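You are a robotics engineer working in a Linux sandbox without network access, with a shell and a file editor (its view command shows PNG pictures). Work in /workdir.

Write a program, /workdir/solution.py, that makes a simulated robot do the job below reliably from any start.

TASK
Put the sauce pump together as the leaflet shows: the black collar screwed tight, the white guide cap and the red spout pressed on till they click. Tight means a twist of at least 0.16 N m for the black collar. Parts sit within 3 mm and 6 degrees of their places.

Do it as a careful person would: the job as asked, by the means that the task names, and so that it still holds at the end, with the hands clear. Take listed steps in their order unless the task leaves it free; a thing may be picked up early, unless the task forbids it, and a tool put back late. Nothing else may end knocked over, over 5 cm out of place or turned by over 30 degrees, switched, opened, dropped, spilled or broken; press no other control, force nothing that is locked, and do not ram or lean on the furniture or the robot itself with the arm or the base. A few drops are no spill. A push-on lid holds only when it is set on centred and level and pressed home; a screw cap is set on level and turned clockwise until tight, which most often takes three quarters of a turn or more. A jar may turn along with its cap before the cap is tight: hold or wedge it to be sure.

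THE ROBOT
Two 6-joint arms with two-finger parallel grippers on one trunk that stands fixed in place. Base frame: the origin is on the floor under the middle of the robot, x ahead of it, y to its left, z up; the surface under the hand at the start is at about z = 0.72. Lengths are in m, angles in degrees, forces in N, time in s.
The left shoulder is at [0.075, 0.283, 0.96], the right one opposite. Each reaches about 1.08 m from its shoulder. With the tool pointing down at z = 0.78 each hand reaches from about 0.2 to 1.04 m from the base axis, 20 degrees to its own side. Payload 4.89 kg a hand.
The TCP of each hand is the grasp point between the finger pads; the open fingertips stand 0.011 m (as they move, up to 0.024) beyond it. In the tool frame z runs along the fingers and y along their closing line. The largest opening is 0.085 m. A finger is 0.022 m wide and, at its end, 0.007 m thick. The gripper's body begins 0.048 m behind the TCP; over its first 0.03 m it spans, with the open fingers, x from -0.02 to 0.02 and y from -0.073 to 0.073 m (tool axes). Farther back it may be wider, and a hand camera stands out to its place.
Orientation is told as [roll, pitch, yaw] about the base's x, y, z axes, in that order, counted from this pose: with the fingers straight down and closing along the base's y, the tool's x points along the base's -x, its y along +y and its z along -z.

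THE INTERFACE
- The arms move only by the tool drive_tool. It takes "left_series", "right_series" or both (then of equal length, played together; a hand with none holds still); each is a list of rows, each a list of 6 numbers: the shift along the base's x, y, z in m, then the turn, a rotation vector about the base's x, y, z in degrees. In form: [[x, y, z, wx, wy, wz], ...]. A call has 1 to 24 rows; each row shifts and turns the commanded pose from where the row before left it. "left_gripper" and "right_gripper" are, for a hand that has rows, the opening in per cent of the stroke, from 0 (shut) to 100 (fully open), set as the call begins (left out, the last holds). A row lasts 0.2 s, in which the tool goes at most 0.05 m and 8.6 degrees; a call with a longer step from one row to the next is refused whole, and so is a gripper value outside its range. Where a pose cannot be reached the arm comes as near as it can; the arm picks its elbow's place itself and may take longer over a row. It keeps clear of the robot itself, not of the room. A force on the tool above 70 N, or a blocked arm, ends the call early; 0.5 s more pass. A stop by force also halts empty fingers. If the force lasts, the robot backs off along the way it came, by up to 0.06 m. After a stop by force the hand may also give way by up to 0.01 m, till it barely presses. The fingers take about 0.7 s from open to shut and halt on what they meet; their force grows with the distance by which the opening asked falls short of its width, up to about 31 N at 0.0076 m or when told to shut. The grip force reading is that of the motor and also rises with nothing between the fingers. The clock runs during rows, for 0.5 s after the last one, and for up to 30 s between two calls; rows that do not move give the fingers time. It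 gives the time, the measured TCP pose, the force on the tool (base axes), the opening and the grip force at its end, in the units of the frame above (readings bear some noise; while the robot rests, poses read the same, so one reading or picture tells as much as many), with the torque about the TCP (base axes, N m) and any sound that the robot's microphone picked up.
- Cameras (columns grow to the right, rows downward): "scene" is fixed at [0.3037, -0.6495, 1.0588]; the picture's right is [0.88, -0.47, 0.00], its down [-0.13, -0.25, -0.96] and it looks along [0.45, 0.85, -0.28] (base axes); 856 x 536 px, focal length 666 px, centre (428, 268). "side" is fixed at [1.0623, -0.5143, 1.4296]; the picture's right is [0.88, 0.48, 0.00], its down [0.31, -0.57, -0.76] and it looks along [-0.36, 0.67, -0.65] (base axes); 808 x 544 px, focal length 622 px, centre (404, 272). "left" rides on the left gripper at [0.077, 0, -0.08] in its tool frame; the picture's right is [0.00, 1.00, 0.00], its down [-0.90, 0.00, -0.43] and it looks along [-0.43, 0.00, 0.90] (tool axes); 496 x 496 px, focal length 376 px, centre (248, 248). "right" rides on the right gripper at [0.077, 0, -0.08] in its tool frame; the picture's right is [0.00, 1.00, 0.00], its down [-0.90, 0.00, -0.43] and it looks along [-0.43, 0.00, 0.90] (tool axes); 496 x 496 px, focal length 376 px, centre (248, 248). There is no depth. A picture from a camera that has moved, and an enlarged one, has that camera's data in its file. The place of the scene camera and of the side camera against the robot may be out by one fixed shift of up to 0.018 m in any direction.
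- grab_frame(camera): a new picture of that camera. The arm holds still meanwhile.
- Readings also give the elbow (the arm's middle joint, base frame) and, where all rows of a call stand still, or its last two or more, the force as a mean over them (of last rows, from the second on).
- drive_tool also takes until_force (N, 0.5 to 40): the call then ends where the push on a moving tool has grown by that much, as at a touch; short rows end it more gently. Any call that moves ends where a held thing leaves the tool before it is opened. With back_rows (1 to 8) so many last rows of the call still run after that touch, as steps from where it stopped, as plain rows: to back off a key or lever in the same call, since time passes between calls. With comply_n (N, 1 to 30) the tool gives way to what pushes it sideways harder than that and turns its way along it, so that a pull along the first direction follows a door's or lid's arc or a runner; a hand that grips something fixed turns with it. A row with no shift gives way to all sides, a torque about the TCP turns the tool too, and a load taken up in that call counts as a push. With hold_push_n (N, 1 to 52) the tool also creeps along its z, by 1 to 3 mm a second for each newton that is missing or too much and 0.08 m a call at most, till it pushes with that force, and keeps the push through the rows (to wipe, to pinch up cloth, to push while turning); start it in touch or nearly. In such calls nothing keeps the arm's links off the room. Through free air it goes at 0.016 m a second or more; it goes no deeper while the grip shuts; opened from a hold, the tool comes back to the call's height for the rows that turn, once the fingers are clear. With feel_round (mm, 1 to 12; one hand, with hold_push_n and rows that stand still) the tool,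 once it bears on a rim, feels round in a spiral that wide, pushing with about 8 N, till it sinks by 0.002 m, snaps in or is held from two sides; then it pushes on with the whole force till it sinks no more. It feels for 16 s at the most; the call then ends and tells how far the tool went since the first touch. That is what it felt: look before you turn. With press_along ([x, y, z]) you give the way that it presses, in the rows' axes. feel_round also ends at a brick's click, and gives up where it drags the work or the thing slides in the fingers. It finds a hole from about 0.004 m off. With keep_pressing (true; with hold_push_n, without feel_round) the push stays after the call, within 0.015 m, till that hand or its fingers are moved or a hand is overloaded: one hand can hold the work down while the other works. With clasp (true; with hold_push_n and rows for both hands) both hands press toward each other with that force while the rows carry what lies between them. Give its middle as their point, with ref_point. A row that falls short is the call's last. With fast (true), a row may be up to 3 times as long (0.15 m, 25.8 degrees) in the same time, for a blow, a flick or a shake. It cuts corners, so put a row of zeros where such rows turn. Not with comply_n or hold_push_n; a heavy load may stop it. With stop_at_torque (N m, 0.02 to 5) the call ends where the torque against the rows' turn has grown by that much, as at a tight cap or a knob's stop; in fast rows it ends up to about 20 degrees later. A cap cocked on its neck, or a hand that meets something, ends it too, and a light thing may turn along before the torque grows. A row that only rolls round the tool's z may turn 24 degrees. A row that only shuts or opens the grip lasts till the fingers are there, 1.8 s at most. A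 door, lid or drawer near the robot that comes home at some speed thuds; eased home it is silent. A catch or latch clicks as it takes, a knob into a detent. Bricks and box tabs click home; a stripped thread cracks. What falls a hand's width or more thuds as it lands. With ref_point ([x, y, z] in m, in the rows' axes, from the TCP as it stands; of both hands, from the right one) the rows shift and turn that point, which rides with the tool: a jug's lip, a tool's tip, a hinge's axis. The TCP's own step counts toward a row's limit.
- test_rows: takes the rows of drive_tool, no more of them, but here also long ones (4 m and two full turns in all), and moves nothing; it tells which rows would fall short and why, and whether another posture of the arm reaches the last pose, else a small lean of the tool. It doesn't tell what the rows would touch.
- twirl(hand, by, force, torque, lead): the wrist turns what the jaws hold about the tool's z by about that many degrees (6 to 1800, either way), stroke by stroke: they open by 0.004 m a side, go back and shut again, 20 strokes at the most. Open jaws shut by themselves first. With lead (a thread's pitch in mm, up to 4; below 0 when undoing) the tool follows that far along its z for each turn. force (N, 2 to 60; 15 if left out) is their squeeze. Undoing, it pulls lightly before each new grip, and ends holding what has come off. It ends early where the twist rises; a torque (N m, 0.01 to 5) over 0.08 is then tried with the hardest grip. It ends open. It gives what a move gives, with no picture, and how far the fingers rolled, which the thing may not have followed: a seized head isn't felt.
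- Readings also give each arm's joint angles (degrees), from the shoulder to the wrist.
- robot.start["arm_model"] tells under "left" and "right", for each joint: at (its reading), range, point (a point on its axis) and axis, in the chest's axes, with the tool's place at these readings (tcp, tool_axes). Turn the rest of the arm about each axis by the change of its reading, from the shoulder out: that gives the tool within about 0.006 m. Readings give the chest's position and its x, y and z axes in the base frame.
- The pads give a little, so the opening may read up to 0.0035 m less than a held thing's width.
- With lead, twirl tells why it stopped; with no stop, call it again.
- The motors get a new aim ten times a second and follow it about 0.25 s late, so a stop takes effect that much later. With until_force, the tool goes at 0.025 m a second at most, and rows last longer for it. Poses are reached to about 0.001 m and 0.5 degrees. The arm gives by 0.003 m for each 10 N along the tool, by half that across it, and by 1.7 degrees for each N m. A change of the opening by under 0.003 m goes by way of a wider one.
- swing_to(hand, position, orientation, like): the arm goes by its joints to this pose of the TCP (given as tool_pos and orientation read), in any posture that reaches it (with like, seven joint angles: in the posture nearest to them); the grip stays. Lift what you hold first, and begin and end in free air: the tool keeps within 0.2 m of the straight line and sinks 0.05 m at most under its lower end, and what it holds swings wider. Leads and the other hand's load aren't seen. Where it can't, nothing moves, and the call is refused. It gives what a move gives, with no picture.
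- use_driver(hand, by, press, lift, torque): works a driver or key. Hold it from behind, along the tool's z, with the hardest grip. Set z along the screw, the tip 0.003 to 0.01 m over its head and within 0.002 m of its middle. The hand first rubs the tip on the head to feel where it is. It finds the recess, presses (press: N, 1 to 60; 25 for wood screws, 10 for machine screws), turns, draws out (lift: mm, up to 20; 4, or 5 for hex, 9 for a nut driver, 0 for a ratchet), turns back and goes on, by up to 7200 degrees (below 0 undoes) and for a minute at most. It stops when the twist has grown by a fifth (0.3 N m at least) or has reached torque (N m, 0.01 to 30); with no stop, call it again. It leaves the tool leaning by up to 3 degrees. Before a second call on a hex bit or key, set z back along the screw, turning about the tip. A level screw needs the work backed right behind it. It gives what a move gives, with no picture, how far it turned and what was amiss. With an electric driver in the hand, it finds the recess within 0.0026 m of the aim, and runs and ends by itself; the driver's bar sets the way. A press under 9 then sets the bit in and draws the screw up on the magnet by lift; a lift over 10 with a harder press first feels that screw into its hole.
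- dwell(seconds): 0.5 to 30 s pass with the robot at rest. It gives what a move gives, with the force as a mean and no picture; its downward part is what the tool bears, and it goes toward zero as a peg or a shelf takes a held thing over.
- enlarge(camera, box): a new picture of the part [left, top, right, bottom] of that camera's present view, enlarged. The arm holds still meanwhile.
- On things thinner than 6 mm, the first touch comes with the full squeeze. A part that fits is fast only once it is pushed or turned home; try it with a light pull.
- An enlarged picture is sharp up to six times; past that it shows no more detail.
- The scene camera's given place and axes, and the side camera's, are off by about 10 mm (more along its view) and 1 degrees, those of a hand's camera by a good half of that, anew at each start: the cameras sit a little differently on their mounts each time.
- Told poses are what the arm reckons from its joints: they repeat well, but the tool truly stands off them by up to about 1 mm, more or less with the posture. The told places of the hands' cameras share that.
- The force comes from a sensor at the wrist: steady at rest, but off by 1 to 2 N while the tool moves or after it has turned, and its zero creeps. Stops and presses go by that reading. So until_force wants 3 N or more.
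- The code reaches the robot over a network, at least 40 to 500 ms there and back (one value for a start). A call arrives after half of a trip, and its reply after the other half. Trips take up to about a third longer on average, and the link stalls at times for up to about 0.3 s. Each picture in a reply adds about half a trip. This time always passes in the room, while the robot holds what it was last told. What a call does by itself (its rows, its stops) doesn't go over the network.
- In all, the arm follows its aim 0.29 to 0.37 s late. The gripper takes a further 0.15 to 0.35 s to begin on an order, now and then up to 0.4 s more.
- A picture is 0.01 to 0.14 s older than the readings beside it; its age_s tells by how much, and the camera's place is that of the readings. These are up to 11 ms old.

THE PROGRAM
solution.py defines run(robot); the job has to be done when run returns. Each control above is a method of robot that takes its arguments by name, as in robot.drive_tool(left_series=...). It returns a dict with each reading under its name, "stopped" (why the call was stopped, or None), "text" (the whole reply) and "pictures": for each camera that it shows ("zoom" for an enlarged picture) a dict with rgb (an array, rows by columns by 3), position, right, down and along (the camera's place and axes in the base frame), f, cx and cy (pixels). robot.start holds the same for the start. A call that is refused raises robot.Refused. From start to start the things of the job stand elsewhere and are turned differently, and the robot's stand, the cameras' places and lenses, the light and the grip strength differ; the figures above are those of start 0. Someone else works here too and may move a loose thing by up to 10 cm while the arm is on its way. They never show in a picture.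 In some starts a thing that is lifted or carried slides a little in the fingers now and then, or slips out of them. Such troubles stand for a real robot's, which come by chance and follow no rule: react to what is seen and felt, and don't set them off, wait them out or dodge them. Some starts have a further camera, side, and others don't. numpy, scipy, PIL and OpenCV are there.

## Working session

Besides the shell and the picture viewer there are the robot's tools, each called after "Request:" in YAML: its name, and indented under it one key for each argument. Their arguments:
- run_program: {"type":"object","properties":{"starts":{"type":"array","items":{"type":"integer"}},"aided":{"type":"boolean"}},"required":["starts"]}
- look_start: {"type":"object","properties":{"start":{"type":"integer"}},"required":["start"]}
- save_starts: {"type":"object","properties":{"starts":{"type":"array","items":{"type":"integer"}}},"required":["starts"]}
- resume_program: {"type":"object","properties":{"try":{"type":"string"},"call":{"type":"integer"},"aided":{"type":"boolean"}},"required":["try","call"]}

Start 0 reads:
t: 0.0
left_tool_pos: [0.6198, 0.3483, 1.0379]
left_orientation: [0.0, 0.0, 0.0]
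left_ft_force: [0.0, 0.0, 0.0]
left_torque: [0.0, 0.0, 0.0]
left_opening: 0.0852
left_finger_force: 0.0
left_joint angles: [-6.4, 9.3, 0.0, 95.4, 104.7, 90.0, -6.4]
left_elbow: [0.129, 0.4211, 1.3791]
right_tool_pos: [0.6906, -0.2194, 1.0082]
right_orientation: [0.0, 0.0, 0.0]
right_ft_force: [0.0, 0.0, 0.0]
right_torque: [0.0, 0.0, 0.0]
right_opening: 0.0852
right_finger_force: 0.0
right_joint angles: [6.0, 23.4, 0.0, 81.4, 104.8, 90.0, 6.0]
right_elbow: [0.2269, -0.3951, 1.3501]
chest position: [0.0001, 0.0, 0.96]
chest axes: [[1.0, 0.0, 0.0], [0.0, 1.0, 0.0], [0.0, 0.0, 1.0]]
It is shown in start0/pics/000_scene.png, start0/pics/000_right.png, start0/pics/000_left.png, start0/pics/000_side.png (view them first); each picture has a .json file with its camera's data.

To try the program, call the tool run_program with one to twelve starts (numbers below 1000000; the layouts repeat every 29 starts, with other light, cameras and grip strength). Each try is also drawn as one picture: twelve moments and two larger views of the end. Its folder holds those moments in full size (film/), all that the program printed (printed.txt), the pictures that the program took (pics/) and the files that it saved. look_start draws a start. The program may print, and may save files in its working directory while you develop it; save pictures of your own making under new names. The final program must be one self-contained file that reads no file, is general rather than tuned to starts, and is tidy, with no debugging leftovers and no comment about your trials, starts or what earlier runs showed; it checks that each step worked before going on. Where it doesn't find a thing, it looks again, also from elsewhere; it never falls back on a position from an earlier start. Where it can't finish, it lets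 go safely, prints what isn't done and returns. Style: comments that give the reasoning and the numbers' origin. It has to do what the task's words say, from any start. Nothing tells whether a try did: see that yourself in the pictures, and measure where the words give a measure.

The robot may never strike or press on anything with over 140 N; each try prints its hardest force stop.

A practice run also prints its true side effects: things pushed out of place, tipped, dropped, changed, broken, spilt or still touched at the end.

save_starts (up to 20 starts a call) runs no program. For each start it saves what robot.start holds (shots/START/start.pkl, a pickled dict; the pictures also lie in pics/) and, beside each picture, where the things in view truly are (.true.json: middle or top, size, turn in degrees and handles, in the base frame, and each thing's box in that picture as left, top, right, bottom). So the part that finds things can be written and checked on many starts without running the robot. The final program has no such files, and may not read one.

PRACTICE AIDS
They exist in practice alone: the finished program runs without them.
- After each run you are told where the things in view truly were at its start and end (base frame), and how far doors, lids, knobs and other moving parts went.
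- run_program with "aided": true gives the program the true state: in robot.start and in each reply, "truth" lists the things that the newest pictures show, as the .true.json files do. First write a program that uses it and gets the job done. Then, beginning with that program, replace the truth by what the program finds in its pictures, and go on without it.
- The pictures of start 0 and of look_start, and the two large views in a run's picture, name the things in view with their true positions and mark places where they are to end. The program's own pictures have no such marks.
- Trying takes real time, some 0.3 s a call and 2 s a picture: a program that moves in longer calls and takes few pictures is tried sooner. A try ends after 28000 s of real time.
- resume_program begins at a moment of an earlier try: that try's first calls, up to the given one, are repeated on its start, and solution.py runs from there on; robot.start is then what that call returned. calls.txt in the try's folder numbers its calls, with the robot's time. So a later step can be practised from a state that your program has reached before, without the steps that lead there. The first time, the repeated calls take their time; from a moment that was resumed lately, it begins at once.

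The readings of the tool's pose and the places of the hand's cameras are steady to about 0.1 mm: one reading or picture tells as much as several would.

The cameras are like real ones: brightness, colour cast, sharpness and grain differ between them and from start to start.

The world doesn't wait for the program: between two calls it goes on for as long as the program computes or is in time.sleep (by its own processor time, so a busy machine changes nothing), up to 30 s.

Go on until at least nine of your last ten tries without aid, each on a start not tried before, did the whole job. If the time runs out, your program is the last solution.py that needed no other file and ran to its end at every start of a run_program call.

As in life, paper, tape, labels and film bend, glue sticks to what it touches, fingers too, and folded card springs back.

```bash
cd /workdir; ls -laR . | head -50; cat start0/pics/*.json; nproc; free -g; python3 -V; pip list 2>/dev/null
```

```text
.:
total 16
drwxr-xr-x  4 agent agent 4096 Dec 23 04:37 .
drwxr-xr-x 22 root  root  4096 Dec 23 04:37 ..
drwxr-xr-x  2 agent agent 4096 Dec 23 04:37 pics
drwxr-xr-x  3 agent agent 4096 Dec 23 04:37 start0

./pics:
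total 8
drwxr-xr-x 2 agent agent 4096 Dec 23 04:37 .
drwxr-xr-x 4 agent agent 4096 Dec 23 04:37 ..

./start0:
total 12
drwxr-xr-x 3 agent agent 4096 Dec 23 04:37 .
drwxr-xr-x 4 agent agent 4096 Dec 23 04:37 ..
drwxr-xr-x 2 agent agent 4096 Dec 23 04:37 pics

./start0/pics:
total 2200
drwxr-xr-x 2 agent agent   4096 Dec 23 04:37 .
drwxr-xr-x 3 agent agent   4096 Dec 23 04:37 ..
-rw-r--r-- 1 agent agent    192 Jan  1  1970 000_left.json
-rw-r--r-- 1 agent agent 381861 Jan  1  1970 000_left.png
-rw-r--r-- 1 agent agent    190 Jan  1  1970 000_right.json
-rw-r--r-- 1 agent agent 324385 Jan  1  1970 000_right.png
-rw-r--r-- 1 agent agent    199 Jan  1  1970 000_scene.json
-rw-r--r-- 1 agent agent 783300 Jan  1  1970 000_scene.png
-rw-r--r-- 1 agent agent    198 Jan  1  1970 000_side.json
-rw-r--r-- 1 agent agent 727820 Jan  1  1970 000_side.png
{"position": [0.5429, 0.3479, 1.1175], "right": [-0.0005, 1.0, -0.0003], "down": [0.9028, 0.0006, 0.43], "along": [0.43, -0.0001, -0.9028], "f": 376.0, "cx": 248.0, "cy": 248.0, "age_s": 0.03}{"position": [0.6137, -0.2189, 1.088], "right": [-0.0002, 1.0, 0.0003], "down": [0.9028, 0.0001, 0.43], "along": [0.43, 0.0003, -0.9028], "f": 376.0, "cx": 248.0, "cy": 248.0, "age_s": 0.04}{"position": [0.3037, -0.6495, 1.0588], "right": [0.8832, -0.4691, 0.0], "down": [-0.1305, -0.2456, -0.9605], "along": [0.4506, 0.8483, -0.2781], "f": 665.6, "cx": 428.0, "cy": 268.0, "age_s": 0.022}{"position": [1.0623, -0.5143, 1.4296], "right": [0.8776, 0.4793, 0.0], "down": [0.3127, -0.5725, -0.7579], "along": [-0.3633, 0.6652, -0.6523], "f": 622.0, "cx": 404.0, "cy": 272.0, "age_s": 0.041}2
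               total        used        free      shared  buff/cache   available
Mem:               3           0           3           0           0           3
Swap:              0           0           0
Python 3.13.15
```

View /workdir/start0/pics/000_scene.png

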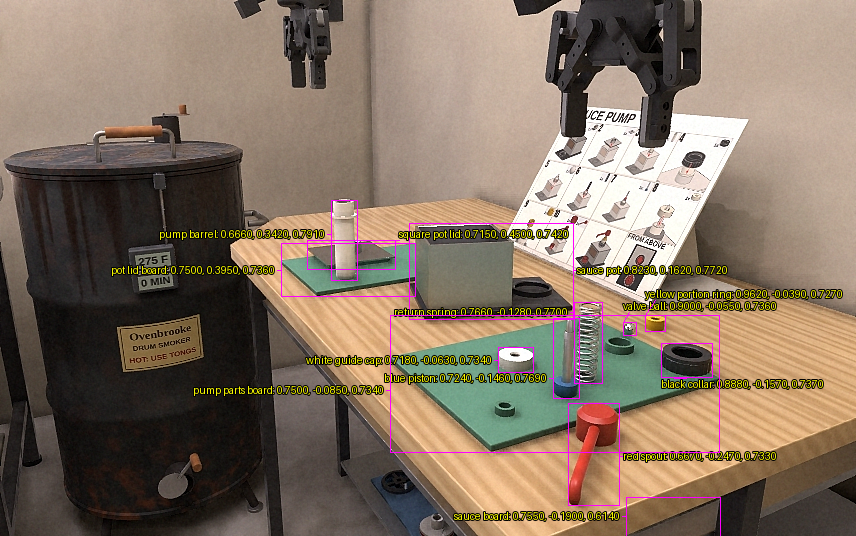

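View /workdir/start0/pics/000_side.png

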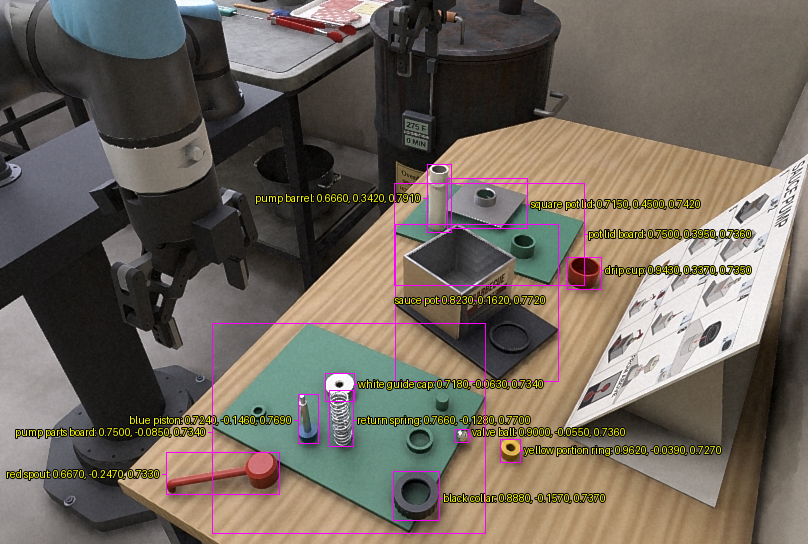

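View /workdir/start0/pics/000_left.png

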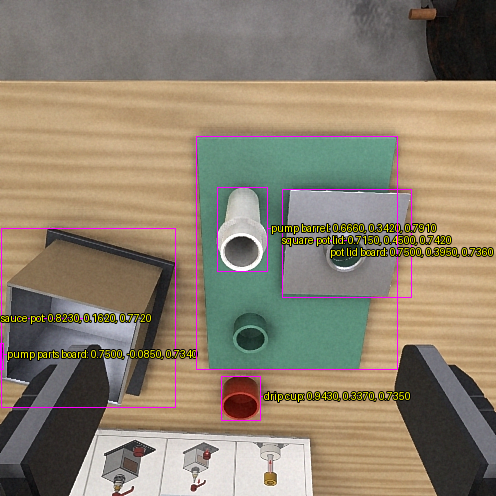

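View /workdir/start0/pics/000_right.png

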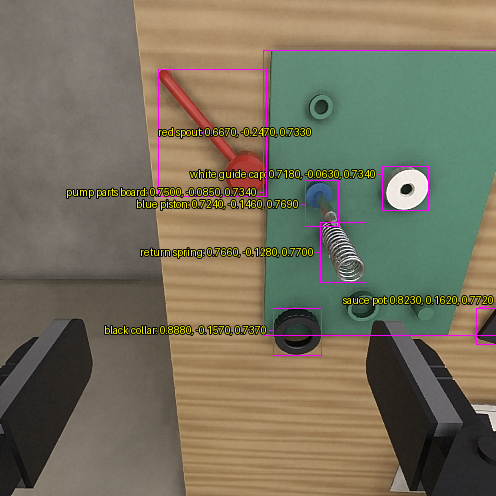

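Request:
save_starts:
  starts: [0,1,2,3,4,5,6,7,8,9,10,11,12,13,14,15,16,17,18,19]

```text
shots/0: start.pkl, pics/000_scene.true.json, pics/000_right.true.json, pics/000_left.true.json, pics/000_side.true.json
shots/1: start.pkl, pics/000_scene.true.json, pics/000_right.true.json, pics/000_left.true.json, pics/000_side.true.json
shots/2: start.pkl, pics/000_scene.true.json, pics/000_right.true.json, pics/000_left.true.json, pics/000_side.true.json
shots/3: start.pkl, pics/000_scene.true.json, pics/000_right.true.json, pics/000_left.true.json, pics/000_side.true.json
shots/4: start.pkl, pics/000_scene.true.json, pics/000_right.true.json, pics/000_left.true.json, pics/000_side.true.json
shots/5: start.pkl, pics/000_scene.true.json, pics/000_right.true.json, pics/000_left.true.json, pics/000_side.true.json
shots/6: start.pkl, pics/000_scene.true.json, pics/000_right.true.json, pics/000_left.true.json, pics/000_side.true.json
shots/7: start.pkl, pics/000_scene.true.json, pics/000_right.true.json, pics/000_left.true.json, pics/000_side.true.json
shots/8: start.pkl, pics/000_scene.true.json, pics/000_right.true.json, pics/000_left.true.json, pics/000_side.true.json
shots/9: start.pkl, pics/000_scene.true.json, pics/000_right.true.json, pics/000_left.true.json, pics/000_side.true.json
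shots/10: start.pkl, pics/000_scene.true.json, pics/000_right.true.json, pics/000_left.true.json, pics/000_side.true.json
shots/11: start.pkl, pics/000_scene.true.json, pics/000_right.true.json, pics/000_left.true.json, pics/000_side.true.json
shots/12: start.pkl, pics/000_scene.true.json, pics/000_right.true.json, pics/000_left.true.json, pics/000_side.true.json
shots/13: start.pkl, pics/000_scene.true.json, pics/000_right.true.json, pics/000_left.true.json, pics/000_side.true.json
shots/14: start.pkl, pics/000_scene.true.json, pics/000_right.true.json, pics/000_left.true.json, pics/000_side.true.json
shots/15: start.pkl, pics/000_scene.true.json, pics/000_right.true.json, pics/000_left.true.json, pics/000_side.true.json
shots/16: start.pkl, pics/000_scene.true.json, pics/000_right.true.json, pics/000_left.true.json, pics/000_side.true.json
shots/17: start.pkl, pics/000_scene.true.json, pics/000_right.true.json, pics/000_left.true.json, pics/000_side.true.json
shots/18: start.pkl, pics/000_scene.true.json, pics/000_right.true.json, pics/000_left.true.json, pics/000_side.true.json
shots/19: start.pkl, pics/000_scene.true.json, pics/000_right.true.json, pics/000_left.true.json, pics/000_side.true.json
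```

```bash
cd /workdir; ls shots shots/0 shots/0/*; cat shots/0/pics/*side*.true.json; python3 -c "
import pickle
d=pickle.load(open('shots/0/start.pkl','rb'))
for k,v in d.items():
    if k!='pictures': print(k,':',v)
import cv2,scipy,numpy;print(cv2.__version__,scipy.__version__,numpy.__version__)
"; python3 -c "import matplotlib" ; python3 -c "import mujoco"; python3 -c "import sklearn"; python3 -c "import torch"; which gcc
```

```text
shots/0/start.pkl

shots:
0
1
10
11
12
13
14
15
16
17
18
19
2
3
4
5
6
7
8
9

shots/0:
pics
start.pkl

shots/0/pics:
000_left.json
000_left.png
000_left.true.json
000_right.json
000_right.png
000_right.true.json
000_scene.json
000_scene.png
000_scene.true.json
000_side.json
000_side.png
000_side.true.json
{"time_s": 0.0, "things": [{"name": "sauce pot", "centre": [0.823, 0.162, 0.772], "size": [0.144, 0.216, 0.105], "yaw": 72.0, "tilt": 0, "foot_top_z": [0.72, 0.825], "box": [395, 224, 558, 381]}, {"name": "square pot lid", "centre": [0.715, 0.45, 0.742], "size": [0.124, 0.124, 0.029], "yaw": 178.0, "tilt": 0, "foot_top_z": [0.728, 0.757], "box": [447, 178, 527, 228]}, {"name": "pump barrel", "centre": [0.666, 0.342, 0.791], "size": [0.041, 0.041, 0.126], "yaw": -65.0, "tilt": 0, "foot_top_z": [0.728, 0.854], "box": [427, 164, 451, 232]}, {"name": "drip cup", "centre": [0.943, 0.337, 0.735], "size": [0.051, 0.051, 0.03], "yaw": -97.0, "tilt": 0, "foot_top_z": [0.72, 0.75], "box": [567, 257, 601, 289]}, {"name": "valve ball", "centre": [0.9, -0.055, 0.736], "size": [0.016, 0.016, 0.016], "yaw": 73.0, "tilt": 0, "foot_top_z": [0.728, 0.744], "box": [455, 429, 468, 442]}, {"name": "return spring", "centre": [0.766, -0.128, 0.77], "size": [0.024, 0.023, 0.085], "yaw": -16.0, "tilt": 0, "foot_top_z": [0.728, 0.813], "box": [329, 390, 353,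 446]}, {"name": "blue piston", "centre": [0.724, -0.146, 0.769], "size": [0.025, 0.025, 0.083], "yaw": -87.0, "tilt": 0, "foot_top_z": [0.728, 0.811], "box": [298, 394, 318, 443]}, {"name": "yellow portion ring", "centre": [0.962, -0.039, 0.727], "size": [0.024, 0.023, 0.014], "yaw": 85.0, "tilt": 0, "foot_top_z": [0.72, 0.734], "box": [500, 439, 520, 462]}, {"name": "black collar", "centre": [0.888, -0.157, 0.737], "size": [0.054, 0.054, 0.018], "yaw": 59.0, "tilt": 0, "foot_top_z": [0.728, 0.746], "box": [393, 471, 439, 520]}, {"name": "white guide cap", "centre": [0.718, -0.063, 0.734], "size": [0.039, 0.039, 0.013], "yaw": 100.0, "tilt": 0, "foot_top_z": [0.728, 0.741], "box": [325, 373, 354, 401]}, {"name": "red spout", "centre": [0.667, -0.247, 0.733], "size": [0.038, 0.136, 0.027], "yaw": -50.0, "tilt": 0, "foot_top_z": [0.72, 0.747], "box": [166, 452, 279, 494]}, {"name": "pump parts board", "centre": [0.75, -0.085, 0.734], "size": [0.22, 0.3, 0.028], "yaw": -90.0, "tilt": 0, "foot_top_z": [0.72, 0.748], "box": [212, 323, 485, 533]}, {"name": "pot lid board", "centre": [0.75, 0.395, 0.736], "size": [0.2, 0.3, 0.033], "yaw": -90.0, "tilt": 0, "foot_top_z": [0.72, 0.753], "box": [394, 183, 584, 285]}, {"name": "sauce board", "centre": [0.755, -0.19, 0.614], "size": [0.1, 0.25, 0.008], "yaw": -90.0, "tilt": 0, "foot_top_z": [0.61, 0.618]}]}stopped : None
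text : t: 0.0
left_tool_pos: [0.6198, 0.3483, 1.0379]
left_orientation: [0.0, 0.0, 0.0]
left_ft_force: [0.0, 0.0, 0.0]
left_torque: [0.0, 0.0, 0.0]
left_opening: 0.0852
left_finger_force: 0.0
left_joint angles: [-6.4, 9.3, 0.0, 95.4, 104.7, 90.0, -6.4]
left_elbow: [0.129, 0.4211, 1.3791]
right_tool_pos: [0.6906, -0.2194, 1.0082]
right_orientation: [0.0, 0.0, 0.0]
right_ft_force: [0.0, 0.0, 0.0]
right_torque: [0.0, 0.0, 0.0]
right_opening: 0.0852
right_finger_force: 0.0
right_joint angles: [6.0, 23.4, 0.0, 81.4, 104.8, 90.0, 6.0]
right_elbow: [0.2269, -0.3951, 1.3501]
chest position: [0.0001, 0.0, 0.96]
chest axes: [[1.0, 0.0, 0.0], [0.0, 1.0, 0.0], [0.0, 0.0, 1.0]]
t : 0.0
left_tool_pos : [0.6198, 0.3483, 1.0379]
left_orientation : [0.0, 0.0, 0.0]
left_ft_force : [0.0, 0.0, 0.0]
left_torque : [0.0, 0.0, 0.0]
left_opening : 0.0852
left_finger_force : 0.0
left_joint angles : [-6.4, 9.3, 0.0, 95.4, 104.7, 90.0, -6.4]
left_elbow : [0.129, 0.4211, 1.3791]
right_tool_pos : [0.6906, -0.2194, 1.0082]
right_orientation : [0.0, 0.0, 0.0]
right_ft_force : [0.0, 0.0, 0.0]
right_torque : [0.0, 0.0, 0.0]
right_opening : 0.0852
right_finger_force : 0.0
right_joint angles : [6.0, 23.4, 0.0, 81.4, 104.8, 90.0, 6.0]
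right_elbow : [0.2269, -0.3951, 1.3501]
chest position : [0.0001, 0.0, 0.96]
chest axes : [[1.0, 0.0, 0.0], [0.0, 1.0, 0.0], [0.0, 0.0, 1.0]]
arm_model : {'left': {'at': [-6.43, 9.31, 0.0, 95.41, 104.74, 89.98, -6.42], 'range': [[-170.0, 170.0], [-95.0, 112.0], [0.0, 0.0], [2.0, 164.0], [-66.0, 273.0], [-170.0, 170.0], [-175.0, 175.0]], 'point': [[0.06, 0.42, 0.0], [0.0754, 0.2829, 0.0], [0.0754, 0.2829, 0.0], [0.1291, 0.4207, 0.4194], [0.5059, 0.4632, 0.3198], [0.5201, 0.337, 0.3198], [0.6195, 0.3481, 0.2198]], 'axis': [[0.0, 0.0, -1.0], [-0.1119, 0.9937, 0.0], [0.0, 0.0, 0.0], [-0.1119, 0.9937, 0.0], [0.1119, -0.9937, 0.0], [0.9937, 0.1119, 0.0003], [-0.0004, 0.0003, 1.0]], 'slides': [False, False, False, False, False, False, False], 'tcp': [0.6196, 0.3481, 0.0778], 'tool_axes': [[-1.0, 0.0, -0.0004], [0.0, 1.0, -0.0003], [0.0004, -0.0003, -1.0]]}, 'right': {'at': [5.97, 23.42, 0.0, 81.36, 104.8, 90.0, 5.97], 'range': [[-170.0, 170.0], [-95.0, 112.0], [0.0, 0.0], [2.0, 164.0], [-66.0, 273.0], [-170.0, 170.0], [-175.0, 175.0]], 'point': [[0.06, -0.42, 0.0], [0.0457, -0.2827, 0.0], [0.0457, -0.2827, 0.0], [0.2273, -0.3955, 0.39], [0.6043, -0.3561, 0.29], [0.5911, -0.2298, 0.29], [0.6905, -0.2194, 0.19]], 'axis': [[0.0, 0.0, 1.0], [-0.1039, 0.9946, 0.0], [0.0, 0.0, 0.0], [-0.1039, 0.9946, 0.0], [0.1039, -0.9946, 0.0], [-0.9946, -0.1039, -0.0003], [0.0003, 0.0001, -1.0]], 'slides': [False, False, False, False, False, False, False], 'tcp': [0.6906, -0.2194, 0.048], 'tool_axes': [[-1.0, 0.0001, -0.0003], [0.0001, 1.0, 0.0001], [0.0003, 0.0001, -1.0]]}}
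4.12.0 1.16.1 2.3.5Traceback (most recent call last):
  File "<string>", line 1, in <module>
    import matplotlib
ModuleNotFoundError: No module named 'matplotlib'
Traceback (most recent call last):
  File "<string>", line 1, in <module>
    import sklearn
ModuleNotFoundError: No module named 'sklearn'
Traceback (most recent call last):
  File "<string>", line 1, in <module>
    import torch
ModuleNotFoundError: No module named 'torch'
which: no gcc in (/usr/local/sbin:/usr/local/bin:/usr/sbin:/usr/bin:/sbin:/bin)
```

```bash
cd /workdir; mkdir -p tmp; cat > tmp/mont.py <<'E'
import sys,cv2,numpy as np
def mont(files,out,cols,w=None,labels=None):
    ims=[]
    for i,f in enumerate(files):
        im=cv2.imread(f) if isinstance(f,str) else f
        if im is None: continue
        if w: im=cv2.resize(im,(w,int(im.shape[0]*w/im.shape[1])),interpolation=cv2.INTER_AREA if w<im.shape[1] else cv2.INTER_CUBIC)
        im=im.copy()
        lab=labels[i] if labels else (f[-32:] if isinstance(f,str) else str(i))
        cv2.putText(im,lab,(3,14),0,0.45,(0,255,255),1)
        ims.append(im)
    H=max(i.shape[0] for i in ims);W=max(i.shape[1] for i in ims)
    rows=(len(ims)+cols-1)//cols
    o=np.zeros((rows*H,cols*W,3),np.uint8)
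    for k,im in enumerate(ims):
        o[(k//cols)*H:(k//cols)*H+im.shape[0],(k%cols)*W:(k%cols)*W+im.shape[1]]=im
    cv2.imwrite(out,o)
if __name__=='__main__':
    mont(sys.argv[4:],sys.argv[1],int(sys.argv[2]),int(sys.argv[3]))
E
python3 tmp/mont.py tmp/m1.png 3 620 shots/{1,2,3,4,5,6,7,8,9}/pics/000_scene.png
python3 tmp/mont.py tmp/m2.png 3 620 shots/{1,2,3,4,5,6,7,8,9}/pics/000_side.png
python3 - <<'E'
import json,glob,pickle
for s in range(20):
    T={}
    for f in glob.glob(f'shots/{s}/pics/*.true.json'):
        for t in json.load(open(f))['things']: T[t['name']]=t
    d=pickle.load(open(f'shots/{s}/start.pkl','rb'))
    print(s,list(d['pictures']),d['left_tool_pos'],d['right_tool_pos'],d['chest position'])
    if s<4:
        for n,t in T.items(): print('    ',n,t['centre'],t['size'],t['yaw'],t['tilt'],t['foot_top_z'],{k:v for k,v in t.items() if k not in('name','centre','size','yaw','tilt','foot_top_z','box')})
E
```

```text
0 ['scene', 'right', 'left', 'side'] [0.6198, 0.3483, 1.0379] [0.6906, -0.2194, 1.0082] [0.0001, 0.0, 0.96]
     sauce pot [0.823, 0.162, 0.772] [0.144, 0.216, 0.105] 72.0 0 [0.72, 0.825] {}
     square pot lid [0.715, 0.45, 0.742] [0.124, 0.124, 0.029] 178.0 0 [0.728, 0.757] {}
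     pump barrel [0.666, 0.342, 0.791] [0.041, 0.041, 0.126] -65.0 0 [0.728, 0.854] {}
     drip cup [0.943, 0.337, 0.735] [0.051, 0.051, 0.03] -97.0 0 [0.72, 0.75] {}
     valve ball [0.9, -0.055, 0.736] [0.016, 0.016, 0.016] 73.0 0 [0.728, 0.744] {}
     return spring [0.766, -0.128, 0.77] [0.024, 0.023, 0.085] -16.0 0 [0.728, 0.813] {}
     blue piston [0.724, -0.146, 0.769] [0.025, 0.025, 0.083] -87.0 0 [0.728, 0.811] {}
     yellow portion ring [0.962, -0.039, 0.727] [0.024, 0.023, 0.014] 85.0 0 [0.72, 0.734] {}
     black collar [0.888, -0.157, 0.737] [0.054, 0.054, 0.018] 59.0 0 [0.728, 0.746] {}
     white guide cap [0.718, -0.063, 0.734] [0.039, 0.039, 0.013] 100.0 0 [0.728, 0.741] {}
     red spout [0.667, -0.247, 0.733] [0.038, 0.136, 0.027] -50.0 0 [0.72, 0.747] {}
     pump parts board [0.75, -0.085, 0.734] [0.22, 0.3, 0.028] -90.0 0 [0.72, 0.748] {}
     pot lid board [0.75, 0.395, 0.736] [0.2, 0.3, 0.033] -90.0 0 [0.72, 0.753] {}
     sauce board [0.755, -0.19, 0.614] [0.1, 0.25, 0.008] -90.0 0 [0.61, 0.618] {}
1 ['scene', 'right', 'left', 'side'] [0.548, 0.2569, 1.0411] [0.6408, -0.2302, 1.0697] [0.0001, 0.0001, 0.9598]
     sauce pot [0.794, 0.052, 0.772] [0.144, 0.216, 0.105] -129.0 0 [0.72, 0.825] {}
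     square pot lid [0.859, 0.356, 0.742] [0.124, 0.124, 0.029] 140.0 0 [0.728, 0.757] {}
     pump barrel [0.996, 0.115, 0.783] [0.041, 0.041, 0.126] -145.0 0 [0.72, 0.846] {}
     drip cup [0.991, 0.252, 0.743] [0.051, 0.051, 0.03] 140.0 0 [0.728, 0.758] {}
     valve ball [0.472, 0.027, 0.736] [0.016, 0.016, 0.016] -32.0 0 [0.728, 0.744] {}
     return spring [0.493, -0.017, 0.77] [0.024, 0.023, 0.085] 38.0 0 [0.728, 0.813] {}
     blue piston [0.721, -0.121, 0.769] [0.025, 0.025, 0.083] -152.0 0 [0.728, 0.811] {}
     yellow portion ring [0.647, 0.02, 0.727] [0.024, 0.023, 0.014] -25.0 0 [0.72, 0.734] {}
     black collar [0.355, -0.05, 0.734] [0.054, 0.054, 0.018] 80.0 11 [0.718, 0.749] {}
     white guide cap [0.559, -0.074, 0.734] [0.039, 0.039, 0.013] 1.0 0 [0.728, 0.741] {}
     red spout [0.59, 0.133, 0.733] [0.038, 0.136, 0.027] -131.0 0 [0.72, 0.747] {}
     pump parts board [0.541, -0.095, 0.734] [0.22, 0.3, 0.028] -135.0 0 [0.72, 0.748] {}
2 ['scene', 'right', 'left', 'side'] [0.4971, 0.3404, 1.0807] [0.602, -0.1405, 1.065] [-0.0004, 0.0002, 0.9598]
     sauce pot [0.711, 0.135, 0.772] [0.144, 0.216, 0.105] -140.0 0 [0.72, 0.825] {}
     square pot lid [0.864, 0.45, 0.741] [0.124, 0.124, 0.029] -133.0 5 [0.719, 0.763] {}
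     pump barrel [1.074, 0.36, 0.783] [0.041, 0.041, 0.126] 27.0 0 [0.72, 0.846] {}
     drip cup [0.863, 0.16, 0.739] [0.051, 0.051, 0.03] -137.0 10 [0.72, 0.759] {}
     valve ball [0.872, 0.119, 0.728] [0.016, 0.016, 0.016] -142.0 144 [0.716, 0.74] {}
     return spring [0.621, -0.218, 0.731] [0.024, 0.023, 0.085] 41.0 90 [0.716, 0.746] {}
     blue piston [0.506, 0.021, 0.769] [0.025, 0.025, 0.083] 168.0 0 [0.728, 0.811] {}
     yellow portion ring [0.534, -0.141, 0.735] [0.024, 0.023, 0.014] 6.0 0 [0.728, 0.742] {}
     black collar [0.369, -0.067, 0.729] [0.054, 0.054, 0.018] -65.0 0 [0.72, 0.738] {}
     white guide cap [0.619, 0.264, 0.726] [0.039, 0.039, 0.013] -112.0 0 [0.72, 0.733] {}
     red spout [0.852, 0.019, 0.733] [0.038, 0.136, 0.027] 123.0 0 [0.72, 0.747] {}
     pump parts board [0.541, -0.025, 0.734] [0.22, 0.3, 0.028] -135.0 0 [0.72, 0.748] {}
3 ['scene', 'right', 'left', 'side'] [0.6925, 0.3755, 1.0685] [0.5426, -0.14, 1.0581] [0.0, -0.0, 0.9598]
     sauce pot [0.832, 0.231, 0.772] [0.144, 0.216, 0.105] -85.0 0 [0.72, 0.825] {}
     square pot lid [0.775, 0.406, 0.742] [0.124, 0.124, 0.029] -93.0 0 [0.728, 0.757] {}
     pump barrel [0.872, 0.58, 0.783] [0.041, 0.041, 0.126] 71.0 0 [0.72, 0.846] {}
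     drip cup [0.927, 0.44, 0.743] [0.051, 0.051, 0.03] 76.0 0 [0.728, 0.758] {}
     valve ball [0.746, 0.104, 0.728] [0.016, 0.016, 0.016] -142.0 0 [0.72, 0.736] {}
     return spring [0.868, -0.107, 0.77] [0.024, 0.023, 0.085] -75.0 0 [0.728, 0.813] {}
     blue piston [0.619, 0.023, 0.761] [0.025, 0.025, 0.083] 0.0 0 [0.72, 0.803] {}
     yellow portion ring [0.675, 0.231, 0.727] [0.024, 0.023, 0.014] 109.0 0 [0.72, 0.734] {}
     black collar [0.97, -0.058, 0.734] [0.054, 0.054, 0.018] 28.0 10 [0.718, 0.749] {}
     white guide cap [0.825, -0.205, 0.726] [0.039, 0.039, 0.013] 40.0 0 [0.72, 0.733] {}
     red spout [0.712, -0.203, 0.733] [0.038, 0.136, 0.027] 73.0 0 [0.72, 0.747] {}
     pot lid board [0.804, 0.437, 0.736] [0.2, 0.3, 0.033] -87.0 0 [0.72, 0.753] {}
     pump parts board [0.8, -0.035, 0.734] [0.22, 0.3, 0.028] -90.0 0 [0.72, 0.748] {}
4 ['scene', 'right', 'left', 'side'] [0.5973, 0.2164, 1.0573] [0.5402, -0.1481, 1.0501] [-0.0001, -0.0001, 0.9599]
5 ['scene', 'right', 'left', 'side'] [0.5175, 0.2149, 1.0827] [0.6445, -0.2626, 0.9813] [-0.0, 0.0001, 0.9599]
6 ['scene', 'right', 'left', 'side'] [0.6598, 0.3046, 1.0069] [0.5693, -0.2011, 1.0852] [-0.0001, 0.0001, 0.9601]
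7 ['scene', 'right', 'left', 'side'] [0.5614, 0.2396, 1.0637] [0.5924, -0.3273, 1.0631] [-0.0001, 0.0, 0.9601]
8 ['scene', 'right', 'left', 'side'] [0.6571, 0.3908, 1.0533] [0.591, -0.1635, 0.9937] [0.0002, 0.0001, 0.96]
9 ['scene', 'right', 'left', 'side'] [0.6264, 0.2773, 1.0808] [0.5777, -0.3062, 1.0033] [0.0002, -0.0, 0.9599]
10 ['scene', 'right', 'left', 'side'] [0.5677, 0.2982, 0.9949] [0.6, -0.0838, 1.0257] [0.0, -0.0, 0.96]
11 ['scene', 'right', 'left', 'side'] [0.5327, 0.2866, 1.0097] [0.5924, -0.2492, 1.0166] [-0.0001, 0.0001, 0.96]
12 ['scene', 'right', 'left', 'side'] [0.5491, 0.3083, 1.0083] [0.5837, -0.1509, 1.0388] [-0.0001, 0.0001, 0.9598]
13 ['scene', 'right', 'left', 'side'] [0.5866, 0.2992, 1.0756] [0.6585, -0.2827, 1.0029] [-0.0, -0.0002, 0.9599]
14 ['scene', 'right', 'left', 'side'] [0.6537, 0.3006, 1.0107] [0.5433, -0.1378, 1.0111] [0.0, -0.0, 0.96]
15 ['scene', 'right', 'left', 'side'] [0.6538, 0.3961, 0.983] [0.5382, -0.157, 0.9784] [-0.0001, 0.0, 0.96]
16 ['scene', 'right', 'left', 'side'] [0.5261, 0.1933, 1.0461] [0.6961, -0.328, 1.0189] [0.0002, -0.0, 0.9599]
17 ['scene', 'right', 'left', 'side'] [0.579, 0.2461, 1.0764] [0.5959, -0.2028, 1.0257] [0.0001, 0.0001, 0.96]
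18 ['scene', 'right', 'left', 'side'] [0.5801, 0.3352, 1.044] [0.6867, -0.2666, 1.0333] [-0.0001, -0.0001, 0.9601]
19 ['scene', 'right', 'left', 'side'] [0.7076, 0.3289, 1.0207] [0.6015, -0.3064, 0.9843] [-0.0, -0.0001, 0.9599]
```

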